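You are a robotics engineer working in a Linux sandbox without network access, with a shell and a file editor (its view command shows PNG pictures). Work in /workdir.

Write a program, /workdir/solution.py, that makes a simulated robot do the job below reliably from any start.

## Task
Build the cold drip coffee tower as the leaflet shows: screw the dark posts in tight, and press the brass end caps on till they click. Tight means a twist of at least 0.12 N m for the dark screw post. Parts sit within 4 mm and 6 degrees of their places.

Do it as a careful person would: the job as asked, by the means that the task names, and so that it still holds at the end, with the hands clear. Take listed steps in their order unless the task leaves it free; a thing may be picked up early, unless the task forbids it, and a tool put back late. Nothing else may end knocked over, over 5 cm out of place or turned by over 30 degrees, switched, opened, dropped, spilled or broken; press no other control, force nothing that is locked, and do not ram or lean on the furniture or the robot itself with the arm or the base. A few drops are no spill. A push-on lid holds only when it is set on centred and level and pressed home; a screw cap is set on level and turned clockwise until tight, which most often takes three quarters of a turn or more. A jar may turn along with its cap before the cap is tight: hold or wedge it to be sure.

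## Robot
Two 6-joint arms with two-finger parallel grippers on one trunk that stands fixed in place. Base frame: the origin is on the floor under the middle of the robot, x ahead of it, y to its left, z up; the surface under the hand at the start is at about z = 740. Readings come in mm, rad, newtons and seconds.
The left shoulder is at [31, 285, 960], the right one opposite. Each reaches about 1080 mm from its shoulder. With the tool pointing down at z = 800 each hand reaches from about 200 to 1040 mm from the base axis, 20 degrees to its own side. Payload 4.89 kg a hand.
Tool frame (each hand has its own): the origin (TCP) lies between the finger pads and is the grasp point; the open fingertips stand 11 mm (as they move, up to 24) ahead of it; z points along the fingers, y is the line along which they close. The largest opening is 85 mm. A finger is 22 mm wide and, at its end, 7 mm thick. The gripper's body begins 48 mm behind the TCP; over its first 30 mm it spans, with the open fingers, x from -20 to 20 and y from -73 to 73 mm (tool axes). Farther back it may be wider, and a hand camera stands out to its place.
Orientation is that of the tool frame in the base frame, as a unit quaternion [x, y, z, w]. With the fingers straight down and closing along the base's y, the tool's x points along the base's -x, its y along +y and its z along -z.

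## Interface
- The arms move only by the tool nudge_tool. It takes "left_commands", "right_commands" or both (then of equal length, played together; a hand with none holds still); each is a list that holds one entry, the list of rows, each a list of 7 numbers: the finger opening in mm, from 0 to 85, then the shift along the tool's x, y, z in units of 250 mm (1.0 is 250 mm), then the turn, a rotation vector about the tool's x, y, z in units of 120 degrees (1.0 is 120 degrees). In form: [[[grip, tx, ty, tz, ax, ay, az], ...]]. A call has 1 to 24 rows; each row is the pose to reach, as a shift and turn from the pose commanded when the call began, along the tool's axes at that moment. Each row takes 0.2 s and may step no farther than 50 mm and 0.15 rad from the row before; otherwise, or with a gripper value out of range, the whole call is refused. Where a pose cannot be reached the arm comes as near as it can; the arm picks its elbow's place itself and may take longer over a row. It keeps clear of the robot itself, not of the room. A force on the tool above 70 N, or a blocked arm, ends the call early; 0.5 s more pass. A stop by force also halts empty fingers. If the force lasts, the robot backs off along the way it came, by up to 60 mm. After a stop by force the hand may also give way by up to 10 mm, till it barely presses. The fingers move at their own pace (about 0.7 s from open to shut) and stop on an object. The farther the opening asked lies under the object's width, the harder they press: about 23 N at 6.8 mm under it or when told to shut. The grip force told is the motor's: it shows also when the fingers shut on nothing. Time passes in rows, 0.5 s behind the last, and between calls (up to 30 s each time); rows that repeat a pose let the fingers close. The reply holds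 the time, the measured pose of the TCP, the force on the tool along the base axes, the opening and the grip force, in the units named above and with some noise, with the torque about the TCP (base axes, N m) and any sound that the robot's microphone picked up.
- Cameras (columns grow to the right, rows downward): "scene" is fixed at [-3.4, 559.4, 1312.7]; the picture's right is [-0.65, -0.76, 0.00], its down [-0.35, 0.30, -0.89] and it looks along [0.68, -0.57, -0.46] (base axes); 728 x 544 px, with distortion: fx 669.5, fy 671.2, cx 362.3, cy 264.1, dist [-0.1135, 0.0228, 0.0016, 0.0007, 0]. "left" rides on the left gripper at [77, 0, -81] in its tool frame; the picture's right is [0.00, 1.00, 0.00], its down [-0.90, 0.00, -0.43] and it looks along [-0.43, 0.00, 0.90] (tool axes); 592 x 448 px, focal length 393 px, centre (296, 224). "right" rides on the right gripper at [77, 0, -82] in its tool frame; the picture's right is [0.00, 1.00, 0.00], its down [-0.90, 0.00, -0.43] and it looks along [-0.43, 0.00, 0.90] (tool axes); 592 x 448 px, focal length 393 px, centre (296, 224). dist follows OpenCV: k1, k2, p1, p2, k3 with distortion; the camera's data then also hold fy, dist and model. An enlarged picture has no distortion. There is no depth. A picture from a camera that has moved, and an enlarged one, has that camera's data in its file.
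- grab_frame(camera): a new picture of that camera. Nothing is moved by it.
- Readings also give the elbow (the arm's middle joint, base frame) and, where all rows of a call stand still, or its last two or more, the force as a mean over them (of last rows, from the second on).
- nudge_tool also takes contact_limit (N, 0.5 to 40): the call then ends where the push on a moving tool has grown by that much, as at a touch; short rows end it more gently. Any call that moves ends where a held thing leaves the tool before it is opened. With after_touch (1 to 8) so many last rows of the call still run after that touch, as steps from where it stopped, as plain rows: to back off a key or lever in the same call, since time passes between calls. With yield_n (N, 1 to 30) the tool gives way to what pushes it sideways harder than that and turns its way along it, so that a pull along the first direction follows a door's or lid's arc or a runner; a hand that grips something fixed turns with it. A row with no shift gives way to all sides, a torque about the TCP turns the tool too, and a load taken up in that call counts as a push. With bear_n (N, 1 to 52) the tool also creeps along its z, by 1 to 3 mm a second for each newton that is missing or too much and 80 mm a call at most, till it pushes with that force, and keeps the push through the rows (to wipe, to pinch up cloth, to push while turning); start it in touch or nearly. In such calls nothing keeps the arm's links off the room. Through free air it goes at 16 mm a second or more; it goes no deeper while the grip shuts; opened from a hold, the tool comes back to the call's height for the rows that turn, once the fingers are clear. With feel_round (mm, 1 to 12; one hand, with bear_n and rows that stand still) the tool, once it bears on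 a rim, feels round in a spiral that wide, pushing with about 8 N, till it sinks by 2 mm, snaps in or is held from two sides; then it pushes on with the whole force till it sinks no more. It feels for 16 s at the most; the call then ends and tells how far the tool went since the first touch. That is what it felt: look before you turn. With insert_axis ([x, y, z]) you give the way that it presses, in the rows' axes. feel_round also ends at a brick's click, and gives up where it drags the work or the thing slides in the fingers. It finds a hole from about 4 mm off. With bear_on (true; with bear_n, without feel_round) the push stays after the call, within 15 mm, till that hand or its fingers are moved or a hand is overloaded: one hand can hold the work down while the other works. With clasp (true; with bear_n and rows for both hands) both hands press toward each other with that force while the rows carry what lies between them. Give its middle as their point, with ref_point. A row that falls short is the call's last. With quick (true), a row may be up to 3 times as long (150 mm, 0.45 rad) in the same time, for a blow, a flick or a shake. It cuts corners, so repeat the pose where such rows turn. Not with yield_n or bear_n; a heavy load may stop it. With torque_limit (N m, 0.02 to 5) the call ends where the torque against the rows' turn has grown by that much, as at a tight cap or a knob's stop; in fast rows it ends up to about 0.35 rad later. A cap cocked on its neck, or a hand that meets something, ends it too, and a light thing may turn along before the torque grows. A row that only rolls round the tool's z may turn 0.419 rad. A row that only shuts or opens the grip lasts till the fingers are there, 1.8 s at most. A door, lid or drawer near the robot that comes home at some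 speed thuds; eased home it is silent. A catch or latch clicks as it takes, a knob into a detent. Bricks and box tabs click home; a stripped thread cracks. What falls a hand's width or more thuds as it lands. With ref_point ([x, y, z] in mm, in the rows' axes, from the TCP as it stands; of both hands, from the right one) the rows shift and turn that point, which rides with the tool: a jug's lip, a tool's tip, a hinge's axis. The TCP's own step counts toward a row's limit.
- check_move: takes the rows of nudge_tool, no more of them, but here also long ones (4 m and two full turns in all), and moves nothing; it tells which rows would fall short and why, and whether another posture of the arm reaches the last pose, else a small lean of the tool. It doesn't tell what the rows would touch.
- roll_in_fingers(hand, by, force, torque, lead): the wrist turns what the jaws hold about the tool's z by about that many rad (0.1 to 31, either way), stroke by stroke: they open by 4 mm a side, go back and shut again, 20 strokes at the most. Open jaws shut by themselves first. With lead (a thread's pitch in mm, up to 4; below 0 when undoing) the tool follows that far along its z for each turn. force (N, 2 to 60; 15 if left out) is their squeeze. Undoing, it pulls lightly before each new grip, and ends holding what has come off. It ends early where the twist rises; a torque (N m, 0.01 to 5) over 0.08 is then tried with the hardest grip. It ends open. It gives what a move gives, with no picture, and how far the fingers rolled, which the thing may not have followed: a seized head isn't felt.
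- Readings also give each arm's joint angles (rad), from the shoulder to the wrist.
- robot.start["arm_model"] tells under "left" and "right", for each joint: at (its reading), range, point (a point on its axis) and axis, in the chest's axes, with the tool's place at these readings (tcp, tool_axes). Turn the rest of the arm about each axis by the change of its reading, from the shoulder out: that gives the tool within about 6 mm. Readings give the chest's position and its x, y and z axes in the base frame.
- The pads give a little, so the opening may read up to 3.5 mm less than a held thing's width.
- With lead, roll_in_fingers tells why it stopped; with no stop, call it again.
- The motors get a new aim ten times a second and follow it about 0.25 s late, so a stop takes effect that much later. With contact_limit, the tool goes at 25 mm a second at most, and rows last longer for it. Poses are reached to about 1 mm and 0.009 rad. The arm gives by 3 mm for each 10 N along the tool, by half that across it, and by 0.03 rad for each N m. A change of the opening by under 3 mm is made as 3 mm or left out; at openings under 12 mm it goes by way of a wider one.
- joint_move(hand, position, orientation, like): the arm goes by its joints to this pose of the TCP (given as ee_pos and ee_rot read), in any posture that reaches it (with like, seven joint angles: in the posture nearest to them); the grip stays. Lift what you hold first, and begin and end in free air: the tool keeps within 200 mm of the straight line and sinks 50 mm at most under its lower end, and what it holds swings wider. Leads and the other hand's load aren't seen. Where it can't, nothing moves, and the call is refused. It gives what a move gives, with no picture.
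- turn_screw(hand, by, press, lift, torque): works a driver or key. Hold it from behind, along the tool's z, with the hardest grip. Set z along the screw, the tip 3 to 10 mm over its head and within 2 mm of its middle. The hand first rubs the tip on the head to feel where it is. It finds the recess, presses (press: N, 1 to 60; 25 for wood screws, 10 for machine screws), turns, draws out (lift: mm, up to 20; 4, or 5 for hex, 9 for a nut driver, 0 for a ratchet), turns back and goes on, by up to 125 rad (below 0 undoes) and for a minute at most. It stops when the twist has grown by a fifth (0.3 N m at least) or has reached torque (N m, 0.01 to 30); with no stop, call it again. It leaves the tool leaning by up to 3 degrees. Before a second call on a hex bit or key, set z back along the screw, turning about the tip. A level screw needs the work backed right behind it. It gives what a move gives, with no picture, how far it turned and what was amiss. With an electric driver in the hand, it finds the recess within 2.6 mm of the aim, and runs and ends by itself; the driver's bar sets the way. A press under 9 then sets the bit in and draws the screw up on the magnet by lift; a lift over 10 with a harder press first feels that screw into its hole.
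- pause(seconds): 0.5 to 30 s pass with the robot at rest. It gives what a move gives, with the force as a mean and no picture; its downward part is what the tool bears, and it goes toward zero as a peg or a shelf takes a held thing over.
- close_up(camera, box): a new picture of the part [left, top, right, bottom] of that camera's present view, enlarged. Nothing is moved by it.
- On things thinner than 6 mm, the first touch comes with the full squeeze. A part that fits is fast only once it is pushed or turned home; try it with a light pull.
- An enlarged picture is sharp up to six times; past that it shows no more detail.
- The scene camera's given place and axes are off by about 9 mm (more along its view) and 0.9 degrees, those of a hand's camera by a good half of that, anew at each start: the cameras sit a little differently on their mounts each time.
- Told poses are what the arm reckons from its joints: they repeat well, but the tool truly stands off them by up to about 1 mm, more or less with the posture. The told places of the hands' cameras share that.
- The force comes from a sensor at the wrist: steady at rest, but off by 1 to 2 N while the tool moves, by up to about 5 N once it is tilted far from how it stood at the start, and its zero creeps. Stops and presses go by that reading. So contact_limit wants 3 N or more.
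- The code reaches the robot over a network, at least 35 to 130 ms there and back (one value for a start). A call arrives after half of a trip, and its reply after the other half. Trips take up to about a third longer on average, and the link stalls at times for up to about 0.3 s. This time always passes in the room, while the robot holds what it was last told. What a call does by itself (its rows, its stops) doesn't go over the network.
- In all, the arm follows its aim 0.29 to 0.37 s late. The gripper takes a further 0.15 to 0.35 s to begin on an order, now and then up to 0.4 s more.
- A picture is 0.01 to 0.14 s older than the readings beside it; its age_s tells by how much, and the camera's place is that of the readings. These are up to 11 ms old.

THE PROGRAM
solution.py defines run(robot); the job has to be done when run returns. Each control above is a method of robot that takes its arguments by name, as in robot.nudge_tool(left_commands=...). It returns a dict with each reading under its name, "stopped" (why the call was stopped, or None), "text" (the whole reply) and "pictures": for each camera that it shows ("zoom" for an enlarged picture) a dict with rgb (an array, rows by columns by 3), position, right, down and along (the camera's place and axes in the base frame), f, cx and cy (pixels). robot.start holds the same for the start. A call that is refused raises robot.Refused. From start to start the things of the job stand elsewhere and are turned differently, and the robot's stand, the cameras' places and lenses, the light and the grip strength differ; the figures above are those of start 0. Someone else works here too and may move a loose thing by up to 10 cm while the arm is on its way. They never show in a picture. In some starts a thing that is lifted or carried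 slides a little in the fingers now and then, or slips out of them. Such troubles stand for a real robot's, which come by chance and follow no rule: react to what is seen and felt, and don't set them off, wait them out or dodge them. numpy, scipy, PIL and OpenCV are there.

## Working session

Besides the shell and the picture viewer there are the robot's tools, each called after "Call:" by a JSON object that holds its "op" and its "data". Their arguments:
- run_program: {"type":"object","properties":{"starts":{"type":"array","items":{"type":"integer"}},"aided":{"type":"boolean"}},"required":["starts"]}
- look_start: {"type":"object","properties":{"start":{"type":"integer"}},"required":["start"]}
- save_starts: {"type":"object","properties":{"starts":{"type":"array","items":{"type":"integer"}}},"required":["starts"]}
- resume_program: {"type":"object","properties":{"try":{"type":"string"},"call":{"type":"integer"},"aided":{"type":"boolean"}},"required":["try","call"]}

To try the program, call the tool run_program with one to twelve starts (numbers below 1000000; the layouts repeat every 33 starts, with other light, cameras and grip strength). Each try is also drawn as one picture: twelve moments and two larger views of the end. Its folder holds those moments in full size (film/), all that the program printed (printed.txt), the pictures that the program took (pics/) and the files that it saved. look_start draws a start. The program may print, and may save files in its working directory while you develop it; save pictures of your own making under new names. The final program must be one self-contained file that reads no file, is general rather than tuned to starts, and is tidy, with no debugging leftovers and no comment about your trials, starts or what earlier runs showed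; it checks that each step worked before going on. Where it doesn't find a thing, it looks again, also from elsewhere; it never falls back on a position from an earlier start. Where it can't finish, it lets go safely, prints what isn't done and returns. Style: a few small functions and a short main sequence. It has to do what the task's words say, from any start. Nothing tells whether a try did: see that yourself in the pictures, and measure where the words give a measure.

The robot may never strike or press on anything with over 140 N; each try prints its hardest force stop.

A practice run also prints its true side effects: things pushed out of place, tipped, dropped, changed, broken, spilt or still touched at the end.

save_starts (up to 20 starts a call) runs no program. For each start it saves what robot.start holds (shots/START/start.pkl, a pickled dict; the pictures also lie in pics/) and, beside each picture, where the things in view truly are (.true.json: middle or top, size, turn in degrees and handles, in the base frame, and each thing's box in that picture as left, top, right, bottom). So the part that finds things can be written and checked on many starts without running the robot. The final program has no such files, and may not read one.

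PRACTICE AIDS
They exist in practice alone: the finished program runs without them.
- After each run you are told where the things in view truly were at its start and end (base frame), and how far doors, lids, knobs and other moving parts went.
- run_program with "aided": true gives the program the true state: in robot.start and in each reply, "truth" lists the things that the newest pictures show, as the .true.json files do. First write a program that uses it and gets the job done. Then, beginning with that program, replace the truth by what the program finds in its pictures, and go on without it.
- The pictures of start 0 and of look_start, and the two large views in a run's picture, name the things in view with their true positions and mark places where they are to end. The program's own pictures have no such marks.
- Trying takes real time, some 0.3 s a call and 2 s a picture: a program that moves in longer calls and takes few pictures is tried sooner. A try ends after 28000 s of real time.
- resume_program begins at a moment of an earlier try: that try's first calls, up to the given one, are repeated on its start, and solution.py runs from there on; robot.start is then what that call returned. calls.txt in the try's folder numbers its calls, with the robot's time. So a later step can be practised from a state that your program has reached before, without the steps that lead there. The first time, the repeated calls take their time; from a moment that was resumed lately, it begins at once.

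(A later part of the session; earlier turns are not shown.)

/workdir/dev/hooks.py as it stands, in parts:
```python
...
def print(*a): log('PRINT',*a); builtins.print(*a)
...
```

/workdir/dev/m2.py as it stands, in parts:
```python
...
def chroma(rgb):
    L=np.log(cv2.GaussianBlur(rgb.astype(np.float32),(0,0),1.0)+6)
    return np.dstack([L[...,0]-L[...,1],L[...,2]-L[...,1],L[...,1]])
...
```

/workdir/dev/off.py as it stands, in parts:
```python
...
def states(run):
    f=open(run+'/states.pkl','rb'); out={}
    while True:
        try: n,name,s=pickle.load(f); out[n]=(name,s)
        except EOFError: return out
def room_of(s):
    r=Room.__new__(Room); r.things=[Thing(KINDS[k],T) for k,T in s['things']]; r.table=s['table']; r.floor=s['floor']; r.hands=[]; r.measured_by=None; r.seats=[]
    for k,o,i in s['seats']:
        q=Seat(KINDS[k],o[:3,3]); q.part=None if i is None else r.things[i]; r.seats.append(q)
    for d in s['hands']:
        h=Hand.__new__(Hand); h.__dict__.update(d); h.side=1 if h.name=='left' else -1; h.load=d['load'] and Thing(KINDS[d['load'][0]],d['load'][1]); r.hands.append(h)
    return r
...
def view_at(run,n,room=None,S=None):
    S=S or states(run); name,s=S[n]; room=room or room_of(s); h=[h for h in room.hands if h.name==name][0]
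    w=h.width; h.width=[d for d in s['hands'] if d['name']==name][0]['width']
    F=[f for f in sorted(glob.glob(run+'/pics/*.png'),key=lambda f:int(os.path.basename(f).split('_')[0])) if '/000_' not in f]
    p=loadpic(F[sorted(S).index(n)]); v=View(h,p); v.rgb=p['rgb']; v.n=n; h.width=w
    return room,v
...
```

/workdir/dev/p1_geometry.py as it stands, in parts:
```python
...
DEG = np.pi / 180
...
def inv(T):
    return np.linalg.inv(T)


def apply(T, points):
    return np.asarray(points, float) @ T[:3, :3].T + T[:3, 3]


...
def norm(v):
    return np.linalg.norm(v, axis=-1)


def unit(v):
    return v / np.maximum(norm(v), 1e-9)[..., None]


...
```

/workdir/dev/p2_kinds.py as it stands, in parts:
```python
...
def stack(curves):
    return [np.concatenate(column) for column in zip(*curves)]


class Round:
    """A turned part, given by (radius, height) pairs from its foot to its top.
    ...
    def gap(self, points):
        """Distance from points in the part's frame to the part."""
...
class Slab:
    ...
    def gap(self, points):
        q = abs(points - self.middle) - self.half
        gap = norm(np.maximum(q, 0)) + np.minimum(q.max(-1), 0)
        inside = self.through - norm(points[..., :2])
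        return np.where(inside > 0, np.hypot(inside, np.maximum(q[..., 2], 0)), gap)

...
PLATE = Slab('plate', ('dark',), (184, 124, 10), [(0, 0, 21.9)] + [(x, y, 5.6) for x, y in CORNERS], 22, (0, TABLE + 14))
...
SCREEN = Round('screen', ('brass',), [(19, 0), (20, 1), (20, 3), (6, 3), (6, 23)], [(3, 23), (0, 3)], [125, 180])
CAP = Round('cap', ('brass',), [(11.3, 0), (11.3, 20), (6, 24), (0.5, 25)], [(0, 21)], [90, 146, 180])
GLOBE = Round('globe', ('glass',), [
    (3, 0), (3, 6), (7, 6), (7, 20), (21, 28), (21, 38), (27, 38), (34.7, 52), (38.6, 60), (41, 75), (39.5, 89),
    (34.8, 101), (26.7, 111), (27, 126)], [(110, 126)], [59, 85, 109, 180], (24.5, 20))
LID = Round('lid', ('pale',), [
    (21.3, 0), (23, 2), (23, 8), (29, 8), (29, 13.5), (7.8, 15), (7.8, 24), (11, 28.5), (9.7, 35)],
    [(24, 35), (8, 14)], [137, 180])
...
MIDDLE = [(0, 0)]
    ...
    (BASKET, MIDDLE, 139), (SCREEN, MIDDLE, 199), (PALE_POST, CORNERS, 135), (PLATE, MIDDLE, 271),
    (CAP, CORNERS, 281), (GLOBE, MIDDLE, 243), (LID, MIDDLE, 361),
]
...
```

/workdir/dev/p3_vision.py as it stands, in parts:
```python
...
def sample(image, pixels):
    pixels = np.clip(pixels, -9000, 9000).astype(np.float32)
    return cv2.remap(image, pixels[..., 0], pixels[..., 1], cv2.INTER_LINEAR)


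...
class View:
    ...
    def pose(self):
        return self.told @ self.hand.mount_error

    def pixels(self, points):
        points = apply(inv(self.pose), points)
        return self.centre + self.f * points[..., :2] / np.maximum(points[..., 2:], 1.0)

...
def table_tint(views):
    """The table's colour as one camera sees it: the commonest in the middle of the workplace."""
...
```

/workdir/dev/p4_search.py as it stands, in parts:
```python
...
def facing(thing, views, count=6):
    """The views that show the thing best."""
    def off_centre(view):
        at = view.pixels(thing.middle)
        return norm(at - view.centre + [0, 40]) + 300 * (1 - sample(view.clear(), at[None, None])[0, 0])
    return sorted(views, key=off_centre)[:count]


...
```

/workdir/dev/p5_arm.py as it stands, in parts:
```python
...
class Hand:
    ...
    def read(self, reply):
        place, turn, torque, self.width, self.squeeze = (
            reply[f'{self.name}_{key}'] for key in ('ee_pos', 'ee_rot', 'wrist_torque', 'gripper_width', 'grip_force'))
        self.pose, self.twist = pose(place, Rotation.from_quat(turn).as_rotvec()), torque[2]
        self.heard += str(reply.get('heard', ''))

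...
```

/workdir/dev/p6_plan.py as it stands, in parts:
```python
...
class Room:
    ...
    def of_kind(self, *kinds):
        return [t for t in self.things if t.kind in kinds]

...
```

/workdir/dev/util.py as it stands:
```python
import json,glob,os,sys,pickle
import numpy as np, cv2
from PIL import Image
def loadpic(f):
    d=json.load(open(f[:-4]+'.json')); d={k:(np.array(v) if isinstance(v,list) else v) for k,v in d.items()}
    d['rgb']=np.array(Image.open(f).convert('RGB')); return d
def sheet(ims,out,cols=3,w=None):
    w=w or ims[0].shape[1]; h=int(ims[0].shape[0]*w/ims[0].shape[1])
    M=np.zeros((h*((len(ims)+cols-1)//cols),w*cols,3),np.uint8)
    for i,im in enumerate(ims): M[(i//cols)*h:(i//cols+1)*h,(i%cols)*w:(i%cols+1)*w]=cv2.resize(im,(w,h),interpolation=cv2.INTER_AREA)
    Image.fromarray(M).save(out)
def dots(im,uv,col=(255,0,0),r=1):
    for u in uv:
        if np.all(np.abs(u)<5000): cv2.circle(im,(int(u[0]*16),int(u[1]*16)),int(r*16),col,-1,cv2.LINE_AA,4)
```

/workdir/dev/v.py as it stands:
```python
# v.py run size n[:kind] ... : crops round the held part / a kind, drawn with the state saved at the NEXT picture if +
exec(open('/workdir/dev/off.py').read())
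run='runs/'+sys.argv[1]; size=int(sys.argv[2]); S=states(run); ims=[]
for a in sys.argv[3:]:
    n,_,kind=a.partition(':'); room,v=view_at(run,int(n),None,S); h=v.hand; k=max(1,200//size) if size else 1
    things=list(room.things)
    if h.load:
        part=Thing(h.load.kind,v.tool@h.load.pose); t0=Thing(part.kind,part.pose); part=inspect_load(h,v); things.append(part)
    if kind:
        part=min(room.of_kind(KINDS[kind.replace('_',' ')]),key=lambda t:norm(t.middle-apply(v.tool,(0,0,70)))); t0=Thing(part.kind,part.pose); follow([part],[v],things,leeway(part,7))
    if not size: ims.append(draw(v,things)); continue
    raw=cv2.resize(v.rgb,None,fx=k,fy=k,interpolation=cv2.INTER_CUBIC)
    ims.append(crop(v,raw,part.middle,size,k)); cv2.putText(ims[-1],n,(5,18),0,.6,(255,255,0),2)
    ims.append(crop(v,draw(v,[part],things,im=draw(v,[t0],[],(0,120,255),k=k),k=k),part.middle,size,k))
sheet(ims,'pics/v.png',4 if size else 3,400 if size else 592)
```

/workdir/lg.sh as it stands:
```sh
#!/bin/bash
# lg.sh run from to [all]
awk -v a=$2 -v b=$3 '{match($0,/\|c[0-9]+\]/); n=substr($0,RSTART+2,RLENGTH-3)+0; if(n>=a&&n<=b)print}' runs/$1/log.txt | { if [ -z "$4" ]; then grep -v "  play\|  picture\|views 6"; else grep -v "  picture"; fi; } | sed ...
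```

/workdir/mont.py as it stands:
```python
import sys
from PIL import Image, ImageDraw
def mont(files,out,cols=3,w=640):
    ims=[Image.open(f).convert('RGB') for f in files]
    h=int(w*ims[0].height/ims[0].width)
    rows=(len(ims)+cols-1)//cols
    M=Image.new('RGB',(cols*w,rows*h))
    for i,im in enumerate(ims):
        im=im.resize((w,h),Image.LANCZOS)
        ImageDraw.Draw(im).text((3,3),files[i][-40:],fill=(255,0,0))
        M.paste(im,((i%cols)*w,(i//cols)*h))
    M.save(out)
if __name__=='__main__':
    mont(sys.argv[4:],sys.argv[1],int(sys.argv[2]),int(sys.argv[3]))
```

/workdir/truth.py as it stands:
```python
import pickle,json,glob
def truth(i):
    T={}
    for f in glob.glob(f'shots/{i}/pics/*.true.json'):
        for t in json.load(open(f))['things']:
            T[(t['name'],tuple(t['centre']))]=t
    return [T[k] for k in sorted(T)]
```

View /workdir/pics/v.png

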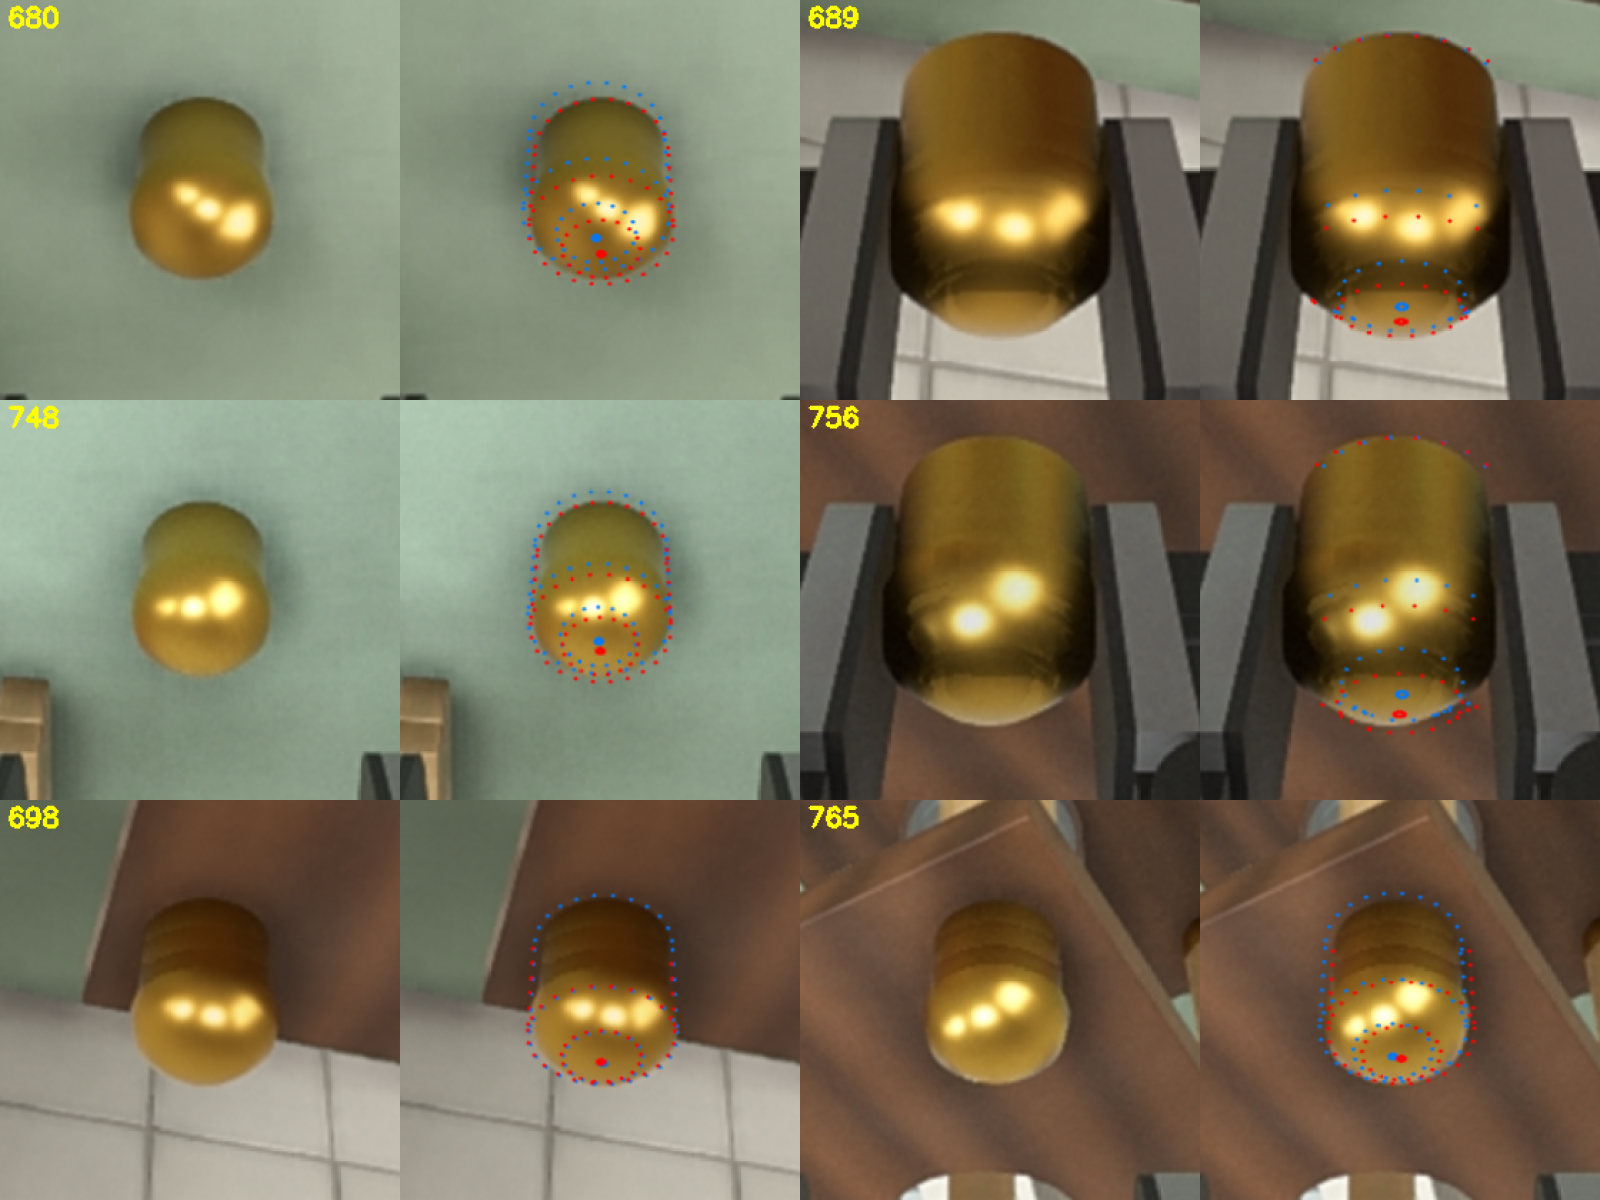

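```bash
cd /workdir; cat > dev/t_prof.py <<'E'
exec(open('/workdir/dev/off.py').read())
from scipy.optimize import least_squares
def views_of(run,ns,kind):
    S=states(run); out=[]
    for n in ns:
        room,v=view_at(run,n,None,S)
        if v.hand.load: T=v.tool@v.hand.load.pose
        else: T=min(room.of_kind(kind),key=lambda t:norm(t.middle-apply(v.tool,(0,0,70)))).pose
        out.append((v,T))
    return out
VS=views_of('runs/017_start0',[680,702,726,748],CAP)+views_of('runs/017_start1',[499],CAP)
# silhouette points: subpixel contour of "not table colour"
C=[]
for v,T in VS:
    c=v.pixels(apply(T,CAP.middle)); m=cv2.resize(v.chroma[...,1]-v.hand.table_tint[1],None,fx=4,fy=4,interpolation=cv2.INTER_CUBIC)
    im=cv2.resize(v.rgb.astype(np.float32),None,fx=4,fy=4,interpolation=cv2.INTER_CUBIC)
    pts=[]
    for a in np.arange(0,360,6)*DEG:
        r=np.arange(8,45,.1); u=c+r[:,None]*[np.cos(a),np.sin(a)]
        s=sample(v.rgb.astype(np.float32),u[None])[0]; y=s[:,1]*np.exp(v.hand.table_tint[1])-s[:,2]
        out=np.where(y<5)[0]; 
        if not len(out): continue
        i=out[0]; lo=max(0,i-35); lev=(y[lo]+y[min(i+10,len(y)-1)])/2; j=lo+np.argmax(y[lo:]<lev); pts.append(u[j])
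    C.append(np.array(pts))
def prof(p): return [(p[0],0),(p[0],p[1]),(p[2],p[3]),(p[2],p[3]+2.5),(p[4],21.5),(p[5],24),(0.5,25)]
def res(p):
    k=Round('c',('brass',),prof(p),[],[]); R=[]
    for i,((v,T),pts) in enumerate(zip(VS,C)):
        T=T.copy(); T[:2,3]+=p[7+2*i:9+2*i]; T[2,3]=741+p[6]
        eye=v.pose[:3,3]; d=unit(np.c_[(pts-v.centre)/v.f,np.ones(len(pts))]@v.pose[:3,:3].T); L=norm(apply(T,k.middle)-eye)
        X=eye+d[:,None]*(L+np.arange(-20,20,.25))[None,:,None]
        R.append(k.gap(apply(inv(T),X)).min(1))
    return np.r_[np.concatenate(R),0.5*p[6]]
r=least_squares(res,np.r_[10.4,13,11.3,16,9.5,5.5,0,np.zeros(2*len(VS))],loss='soft_l1',f_scale=.2,diff_step=None,x_scale=1)
print(np.round(prof(r.x),1).tolist(),r.x[6:].round(1),np.std(r.fun))
E
python dev/t_prof.py; ls runs/012_start4/pics | tail -30 | tr '\n' ' '
```

```text
[[10.1, 0.0], [10.1, 9.7], [11.1, 15.9], [11.1, 18.4], [9.7, 21.5], [-1.6, 24.0], [0.5, 25.0]] [-0.2  0.   1.1 -0.7  1.1  0.3  0.2  0.2  0.3 -1.6 -1.3] 0.12719199907857254
292_right.json 292_right.png 293_left.json 293_left.png 302_left.json 302_left.png 317_left.json 317_left.png 333_left.json 333_left.png 349_left.json 349_left.png 362_zoom.json 362_zoom.png 363_left.json 363_left.png 364_right.json 364_right.png 373_right.json 373_right.png 386_zoom.json 386_zoom.png 387_left.json 387_left.png 388_right.json 388_right.png 396_right.json 396_right.png 400_left.json 400_left.png 
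```

```bash
cd /workdir; ls runs/012_start4/pics/*zoom.png; python mont.py pics/m.png 3 530 runs/012_start4/pics/*zoom.png
```

```text
runs/012_start4/pics/191_zoom.png
runs/012_start4/pics/214_zoom.png
runs/012_start4/pics/284_zoom.png
runs/012_start4/pics/291_zoom.png
runs/012_start4/pics/362_zoom.png
runs/012_start4/pics/386_zoom.png
```

View /workdir/pics/m.png

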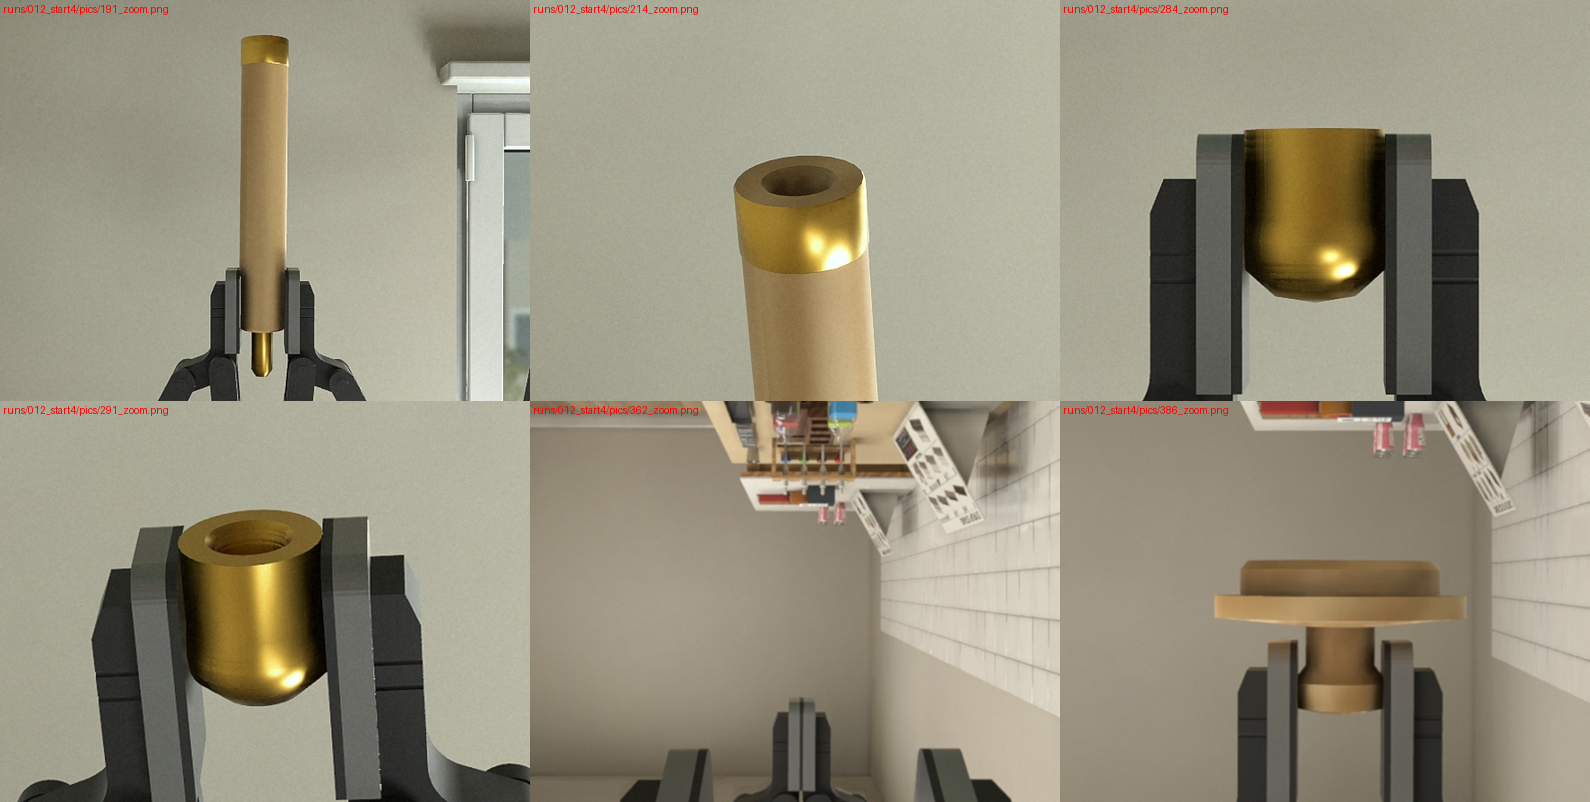

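```bash
cd /workdir; python - <<'E'
p='dev/p2_kinds.py'; s=open(p).read()
s=s.replace("CAP = Round('cap', ('brass',), [(11.3, 0), (11.3, 20), (6, 24), (0.5, 25)], [(0, 21)], [90, 146, 180])","CAP = Round('cap', ('brass',), [\n    (10.1, 0), (10.1, 12), (11.2, 16), (11.2, 18.6), (9.9, 20.8), (6, 24), (0.5, 25)], [(0, 21)], [86, 146, 180])")
s=s.replace("(GLOBE, MIDDLE, 243), (LID, MIDDLE, 361)","(GLOBE, MIDDLE, 240), (LID, MIDDLE, 358)")
open(p,'w').write(s)
E
python dev/v.py 017_start0 130 612 637 475 779 69 219 533 514
```

```text
(no output)
```

View /workdir/pics/v.png

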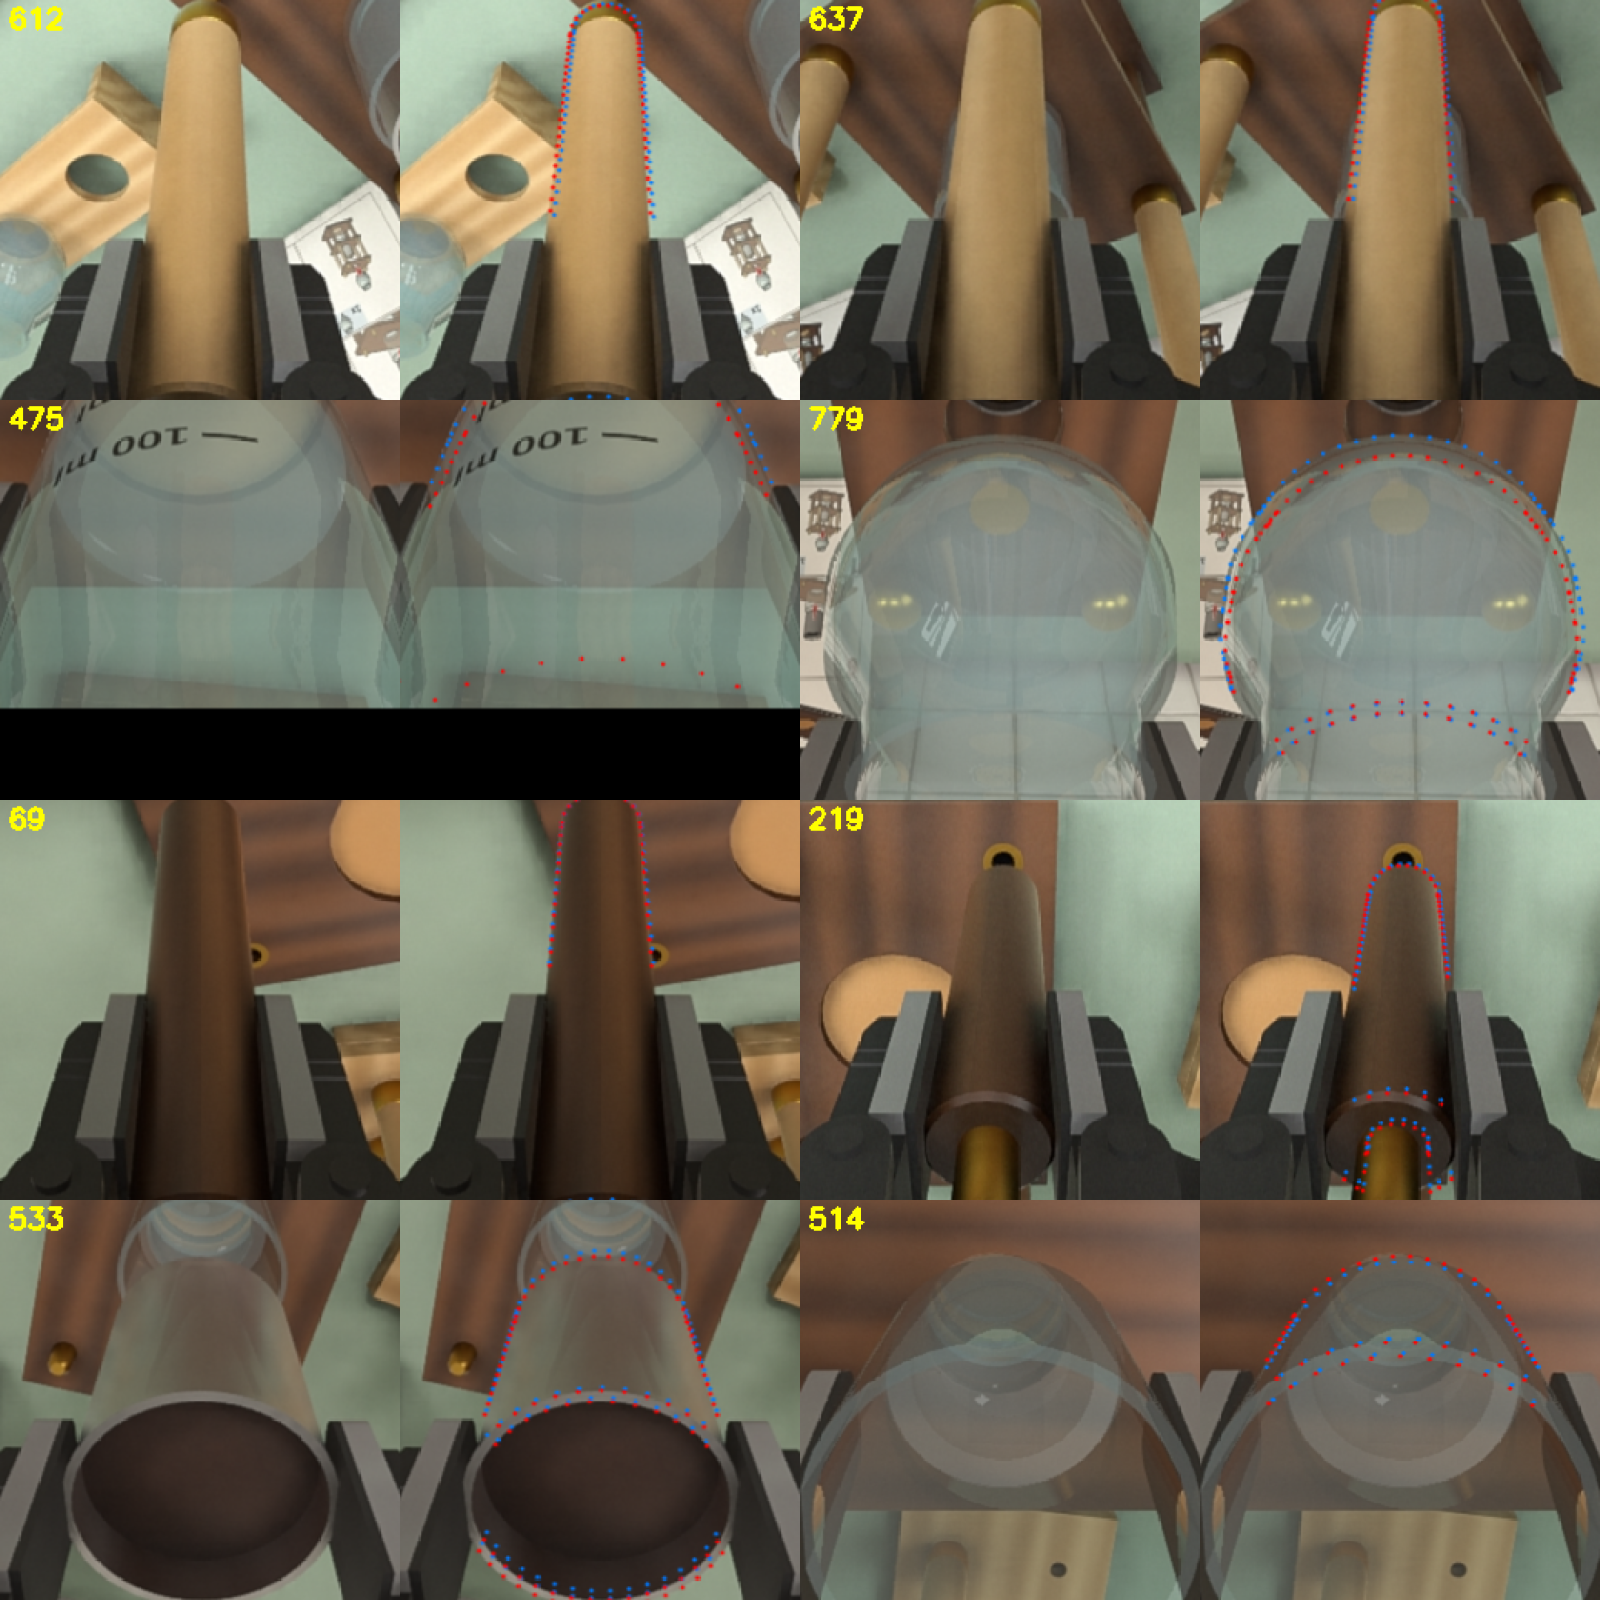

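```bash
cd /workdir; ./lg.sh 017_start0 796 900 | head -24; grep "follow globe\|follow lid\|find" runs/017_start0/log.txt | tail -22 | head -9| cut -c1-170;  python dev/v.py 017_start0 110 793:globe 805 812:lid 257:dark_post
```

```text
c796] follow lid 1 0.80 moved [-0.6 0.7 0.4] (632.4 -520.0 742.0 y0.0 t0.0)
c805] follow lid 1 0.69 moved [ 1. -0.2 -0.8] [-0. -1.4 -0. ] (779.3 -124.4 1137.0 y0.6 t1.3)
c805] follow base 11 0.67 moved [ 0. -0.3 0. ] [ 0. 0. -0.5] (777.5 -124.0 742.2 y0.4 t0.0)
c805] follow globe 1 0.32 moved [0.8 0.3 0. ] (775.8 -124.8 985.2 y0.4 t0.0)
c809] lower high -3.4 
c812] follow base 11 0.78 moved [-0.2 0.2 0. ] [0. 0. 0.3] (777.3 -123.8 742.2 y0.7 t0.0)
c812] follow lid 1 0.63 moved [-2.8 0.4 0. ] (773.0 -124.3 1103.2 y0.4 t0.0)
c812] PRINT Trouble: the lid is not seen in its place.
c851] best_plan lid cost 2.2 right w22 hc2.0 from (773.0 -124.3 1103.2 y0.4 t0.0) pick (770.2 -125.1 1147.9 y15 t15) lift 35 place (776.1 -124.8 1147.9 y16 t15) drop 35 stroke
c854] follow base 11 0.72 moved [-0.3 0. 0. ] [ 0. 0. -0.1] (778.5 -124.0 742.2 y1.1 t0.0)
c857] follow lid 1 0.67 moved [ 0.2 -0.8 -0.5] (773.2 -125.1 1102.7 y0.4 t0.0)
c863] follow lid 1 0.69 moved [ 3.4 0.9 -3.2] [-0. 0.1 -0. ] (781.9 -122.7 1135.3 y16.2 t0.1)
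c863] follow base 11 0.63 moved [-0.7 -0.1 0. ] [0. 0. 0.2] (777.8 -124.1 742.2 y1.3 t0.0)
c863] follow globe 1 0.36 moved [-0.4 0.3 0. ] (775.7 -124.6 985.2 y1.3 t0.0)
c868] lower high -3.7 
c871] follow base 11 0.65 moved [-0.1 -0.1 0. ] [0. 0. 0.1] (777.7 -124.2 742.2 y1.3 t0.0)
c871] follow lid 1 0.61 moved [-2.6 -0.3 0. ] (773.1 -125.0 1103.2 y1.3 t0.0)
c871] PRINT Trouble: the lid is not seen in its place.
[ 972|2140|c796]  follow lid 1 views 1 score 0.80 moved [-0.6  0.7  0.4] [0. 0. 0.] (632.4 -520.0 742.0 y0.0 t0.0)
[ 982|2164|c805]  follow lid 1 views 1 score 0.69 moved [ 1.  -0.2 -0.8] [-0.  -1.4 -0. ] (779.3 -124.4 1137.0 y0.6 t1.3)
[ 982|2164|c805]  follow globe 1 views 1 score 0.32 moved [0.8 0.3 0. ] [0. 0. 0.] (775.8 -124.8 985.2 y0.4 t0.0)
[ 990|2179|c812]  follow lid 1 views 1 score 0.63 moved [-2.8  0.4  0. ] [ 0.  0. -0.] (773.0 -124.3 1103.2 y0.4 t0.0)
[1018|2239|c851]  follow lid 1 views 6 score nan moved [0. 0. 0.] [ 0.  0. -0.] (773.0 -124.3 1103.2 y0.4 t0.0)
[1025|2254|c857]  follow lid 1 views 1 score 0.67 moved [ 0.2 -0.8 -0.5] [ 0.  0. -0.] (773.2 -125.1 1102.7 y0.4 t0.0)
[1031|2265|c863]  follow lid 1 views 1 score 0.69 moved [ 3.4  0.9 -3.2] [-0.   0.1 -0. ] (781.9 -122.7 1135.3 y16.2 t0.1)
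[1031|2265|c863]  follow globe 1 views 1 score 0.36 moved [-0.4  0.3  0. ] [0. 0. 0.] (775.7 -124.6 985.2 y1.3 t0.0)
[1043|2281|c871]  follow lid 1 views 1 score 0.61 moved [-2.6 -0.3  0. ] [ 0.  0. -0.] (773.1 -125.0 1103.2 y1.3 t0.0)
```

```bash
cd /workdir; python - <<'E'
from truth import truth
import os
print({tuple(t['foot_top_z']) for s in os.listdir('shots') for t in truth(int(s)) if 'base' in t['name']})
E
python dev/v.py 017_start0 110 793:globe 805 812:lid 257:dark_post
```

```text
{(740.0, 760.0)}
```

View /workdir/pics/v.png

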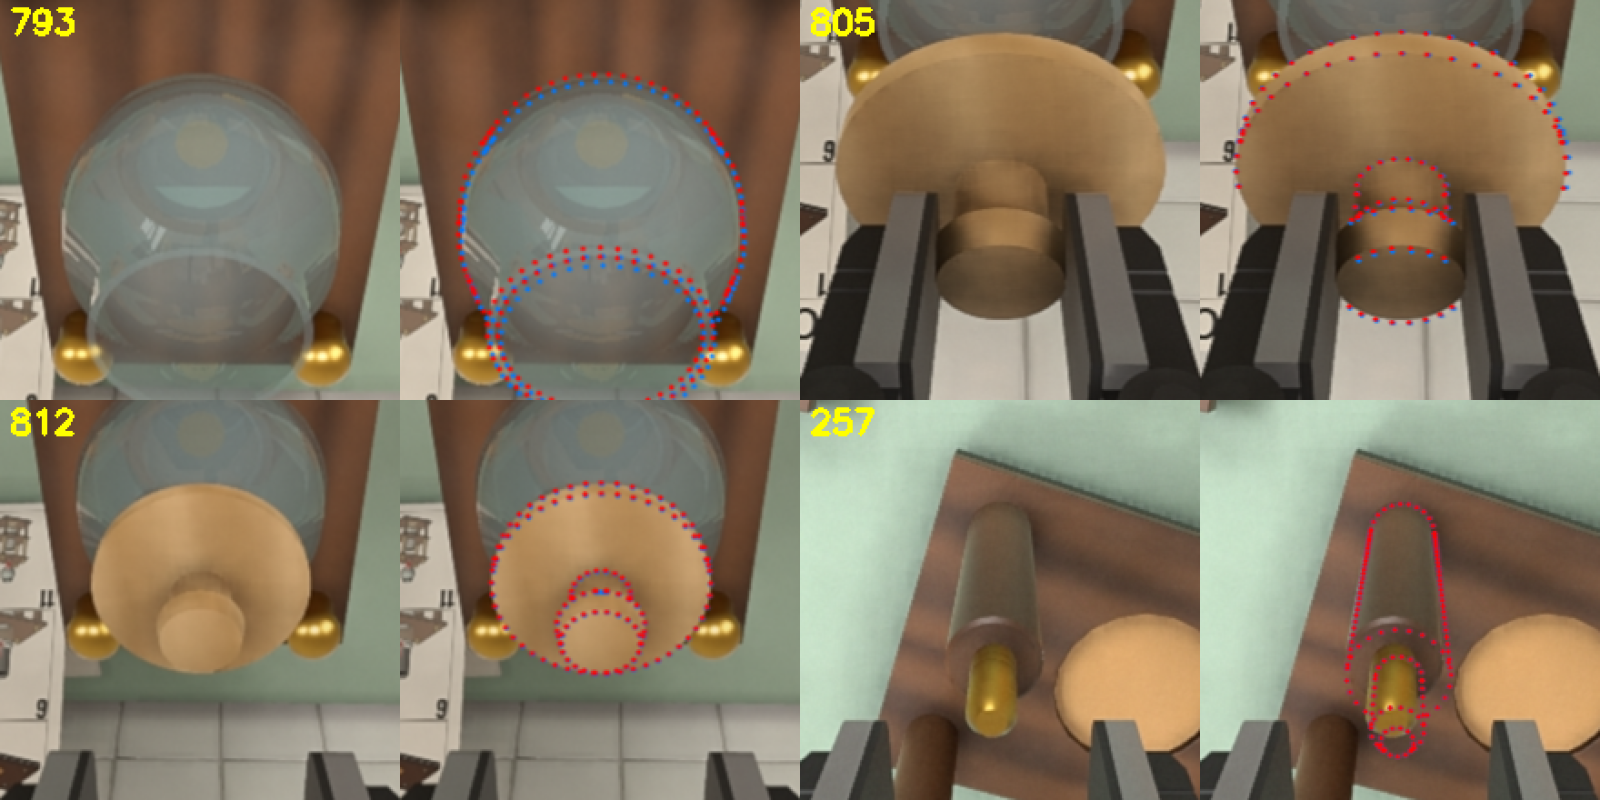

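```bash
cd /workdir; cat > dev/t_bat.py <<'E'
exec(open('/workdir/dev/off.py').read())
ims=[]
for run in ('runs/017_start0','runs/017_start1'):
    S=states(run); ns=sorted(S); r0=room_of(S[[n for n in ns if S[n][1]['seats']][0]][1])
    V=[view_at(run,n,None,S)[1] for n in ns[-19:]]
    for pl in r0.of_kind(PLATE):
        T=pl.pose.copy(); T[2,3]=754
        for v in facing(pl,V,3)[::2]:
            g=np.stack(np.meshgrid(np.arange(-100,100,.5),np.arange(-100,100,.5)),-1); X=apply(T,np.dstack([g,0*g[...,0]]))
            im=sample(v.rgb,v.pixels(X)); cv2.rectangle(im,(16,76),(384,324),(255,0,0),1); ims.append(im)
sheet(ims,'pics/v.png',4,400)
E
python dev/t_bat.py
```

```text
(no output)
```

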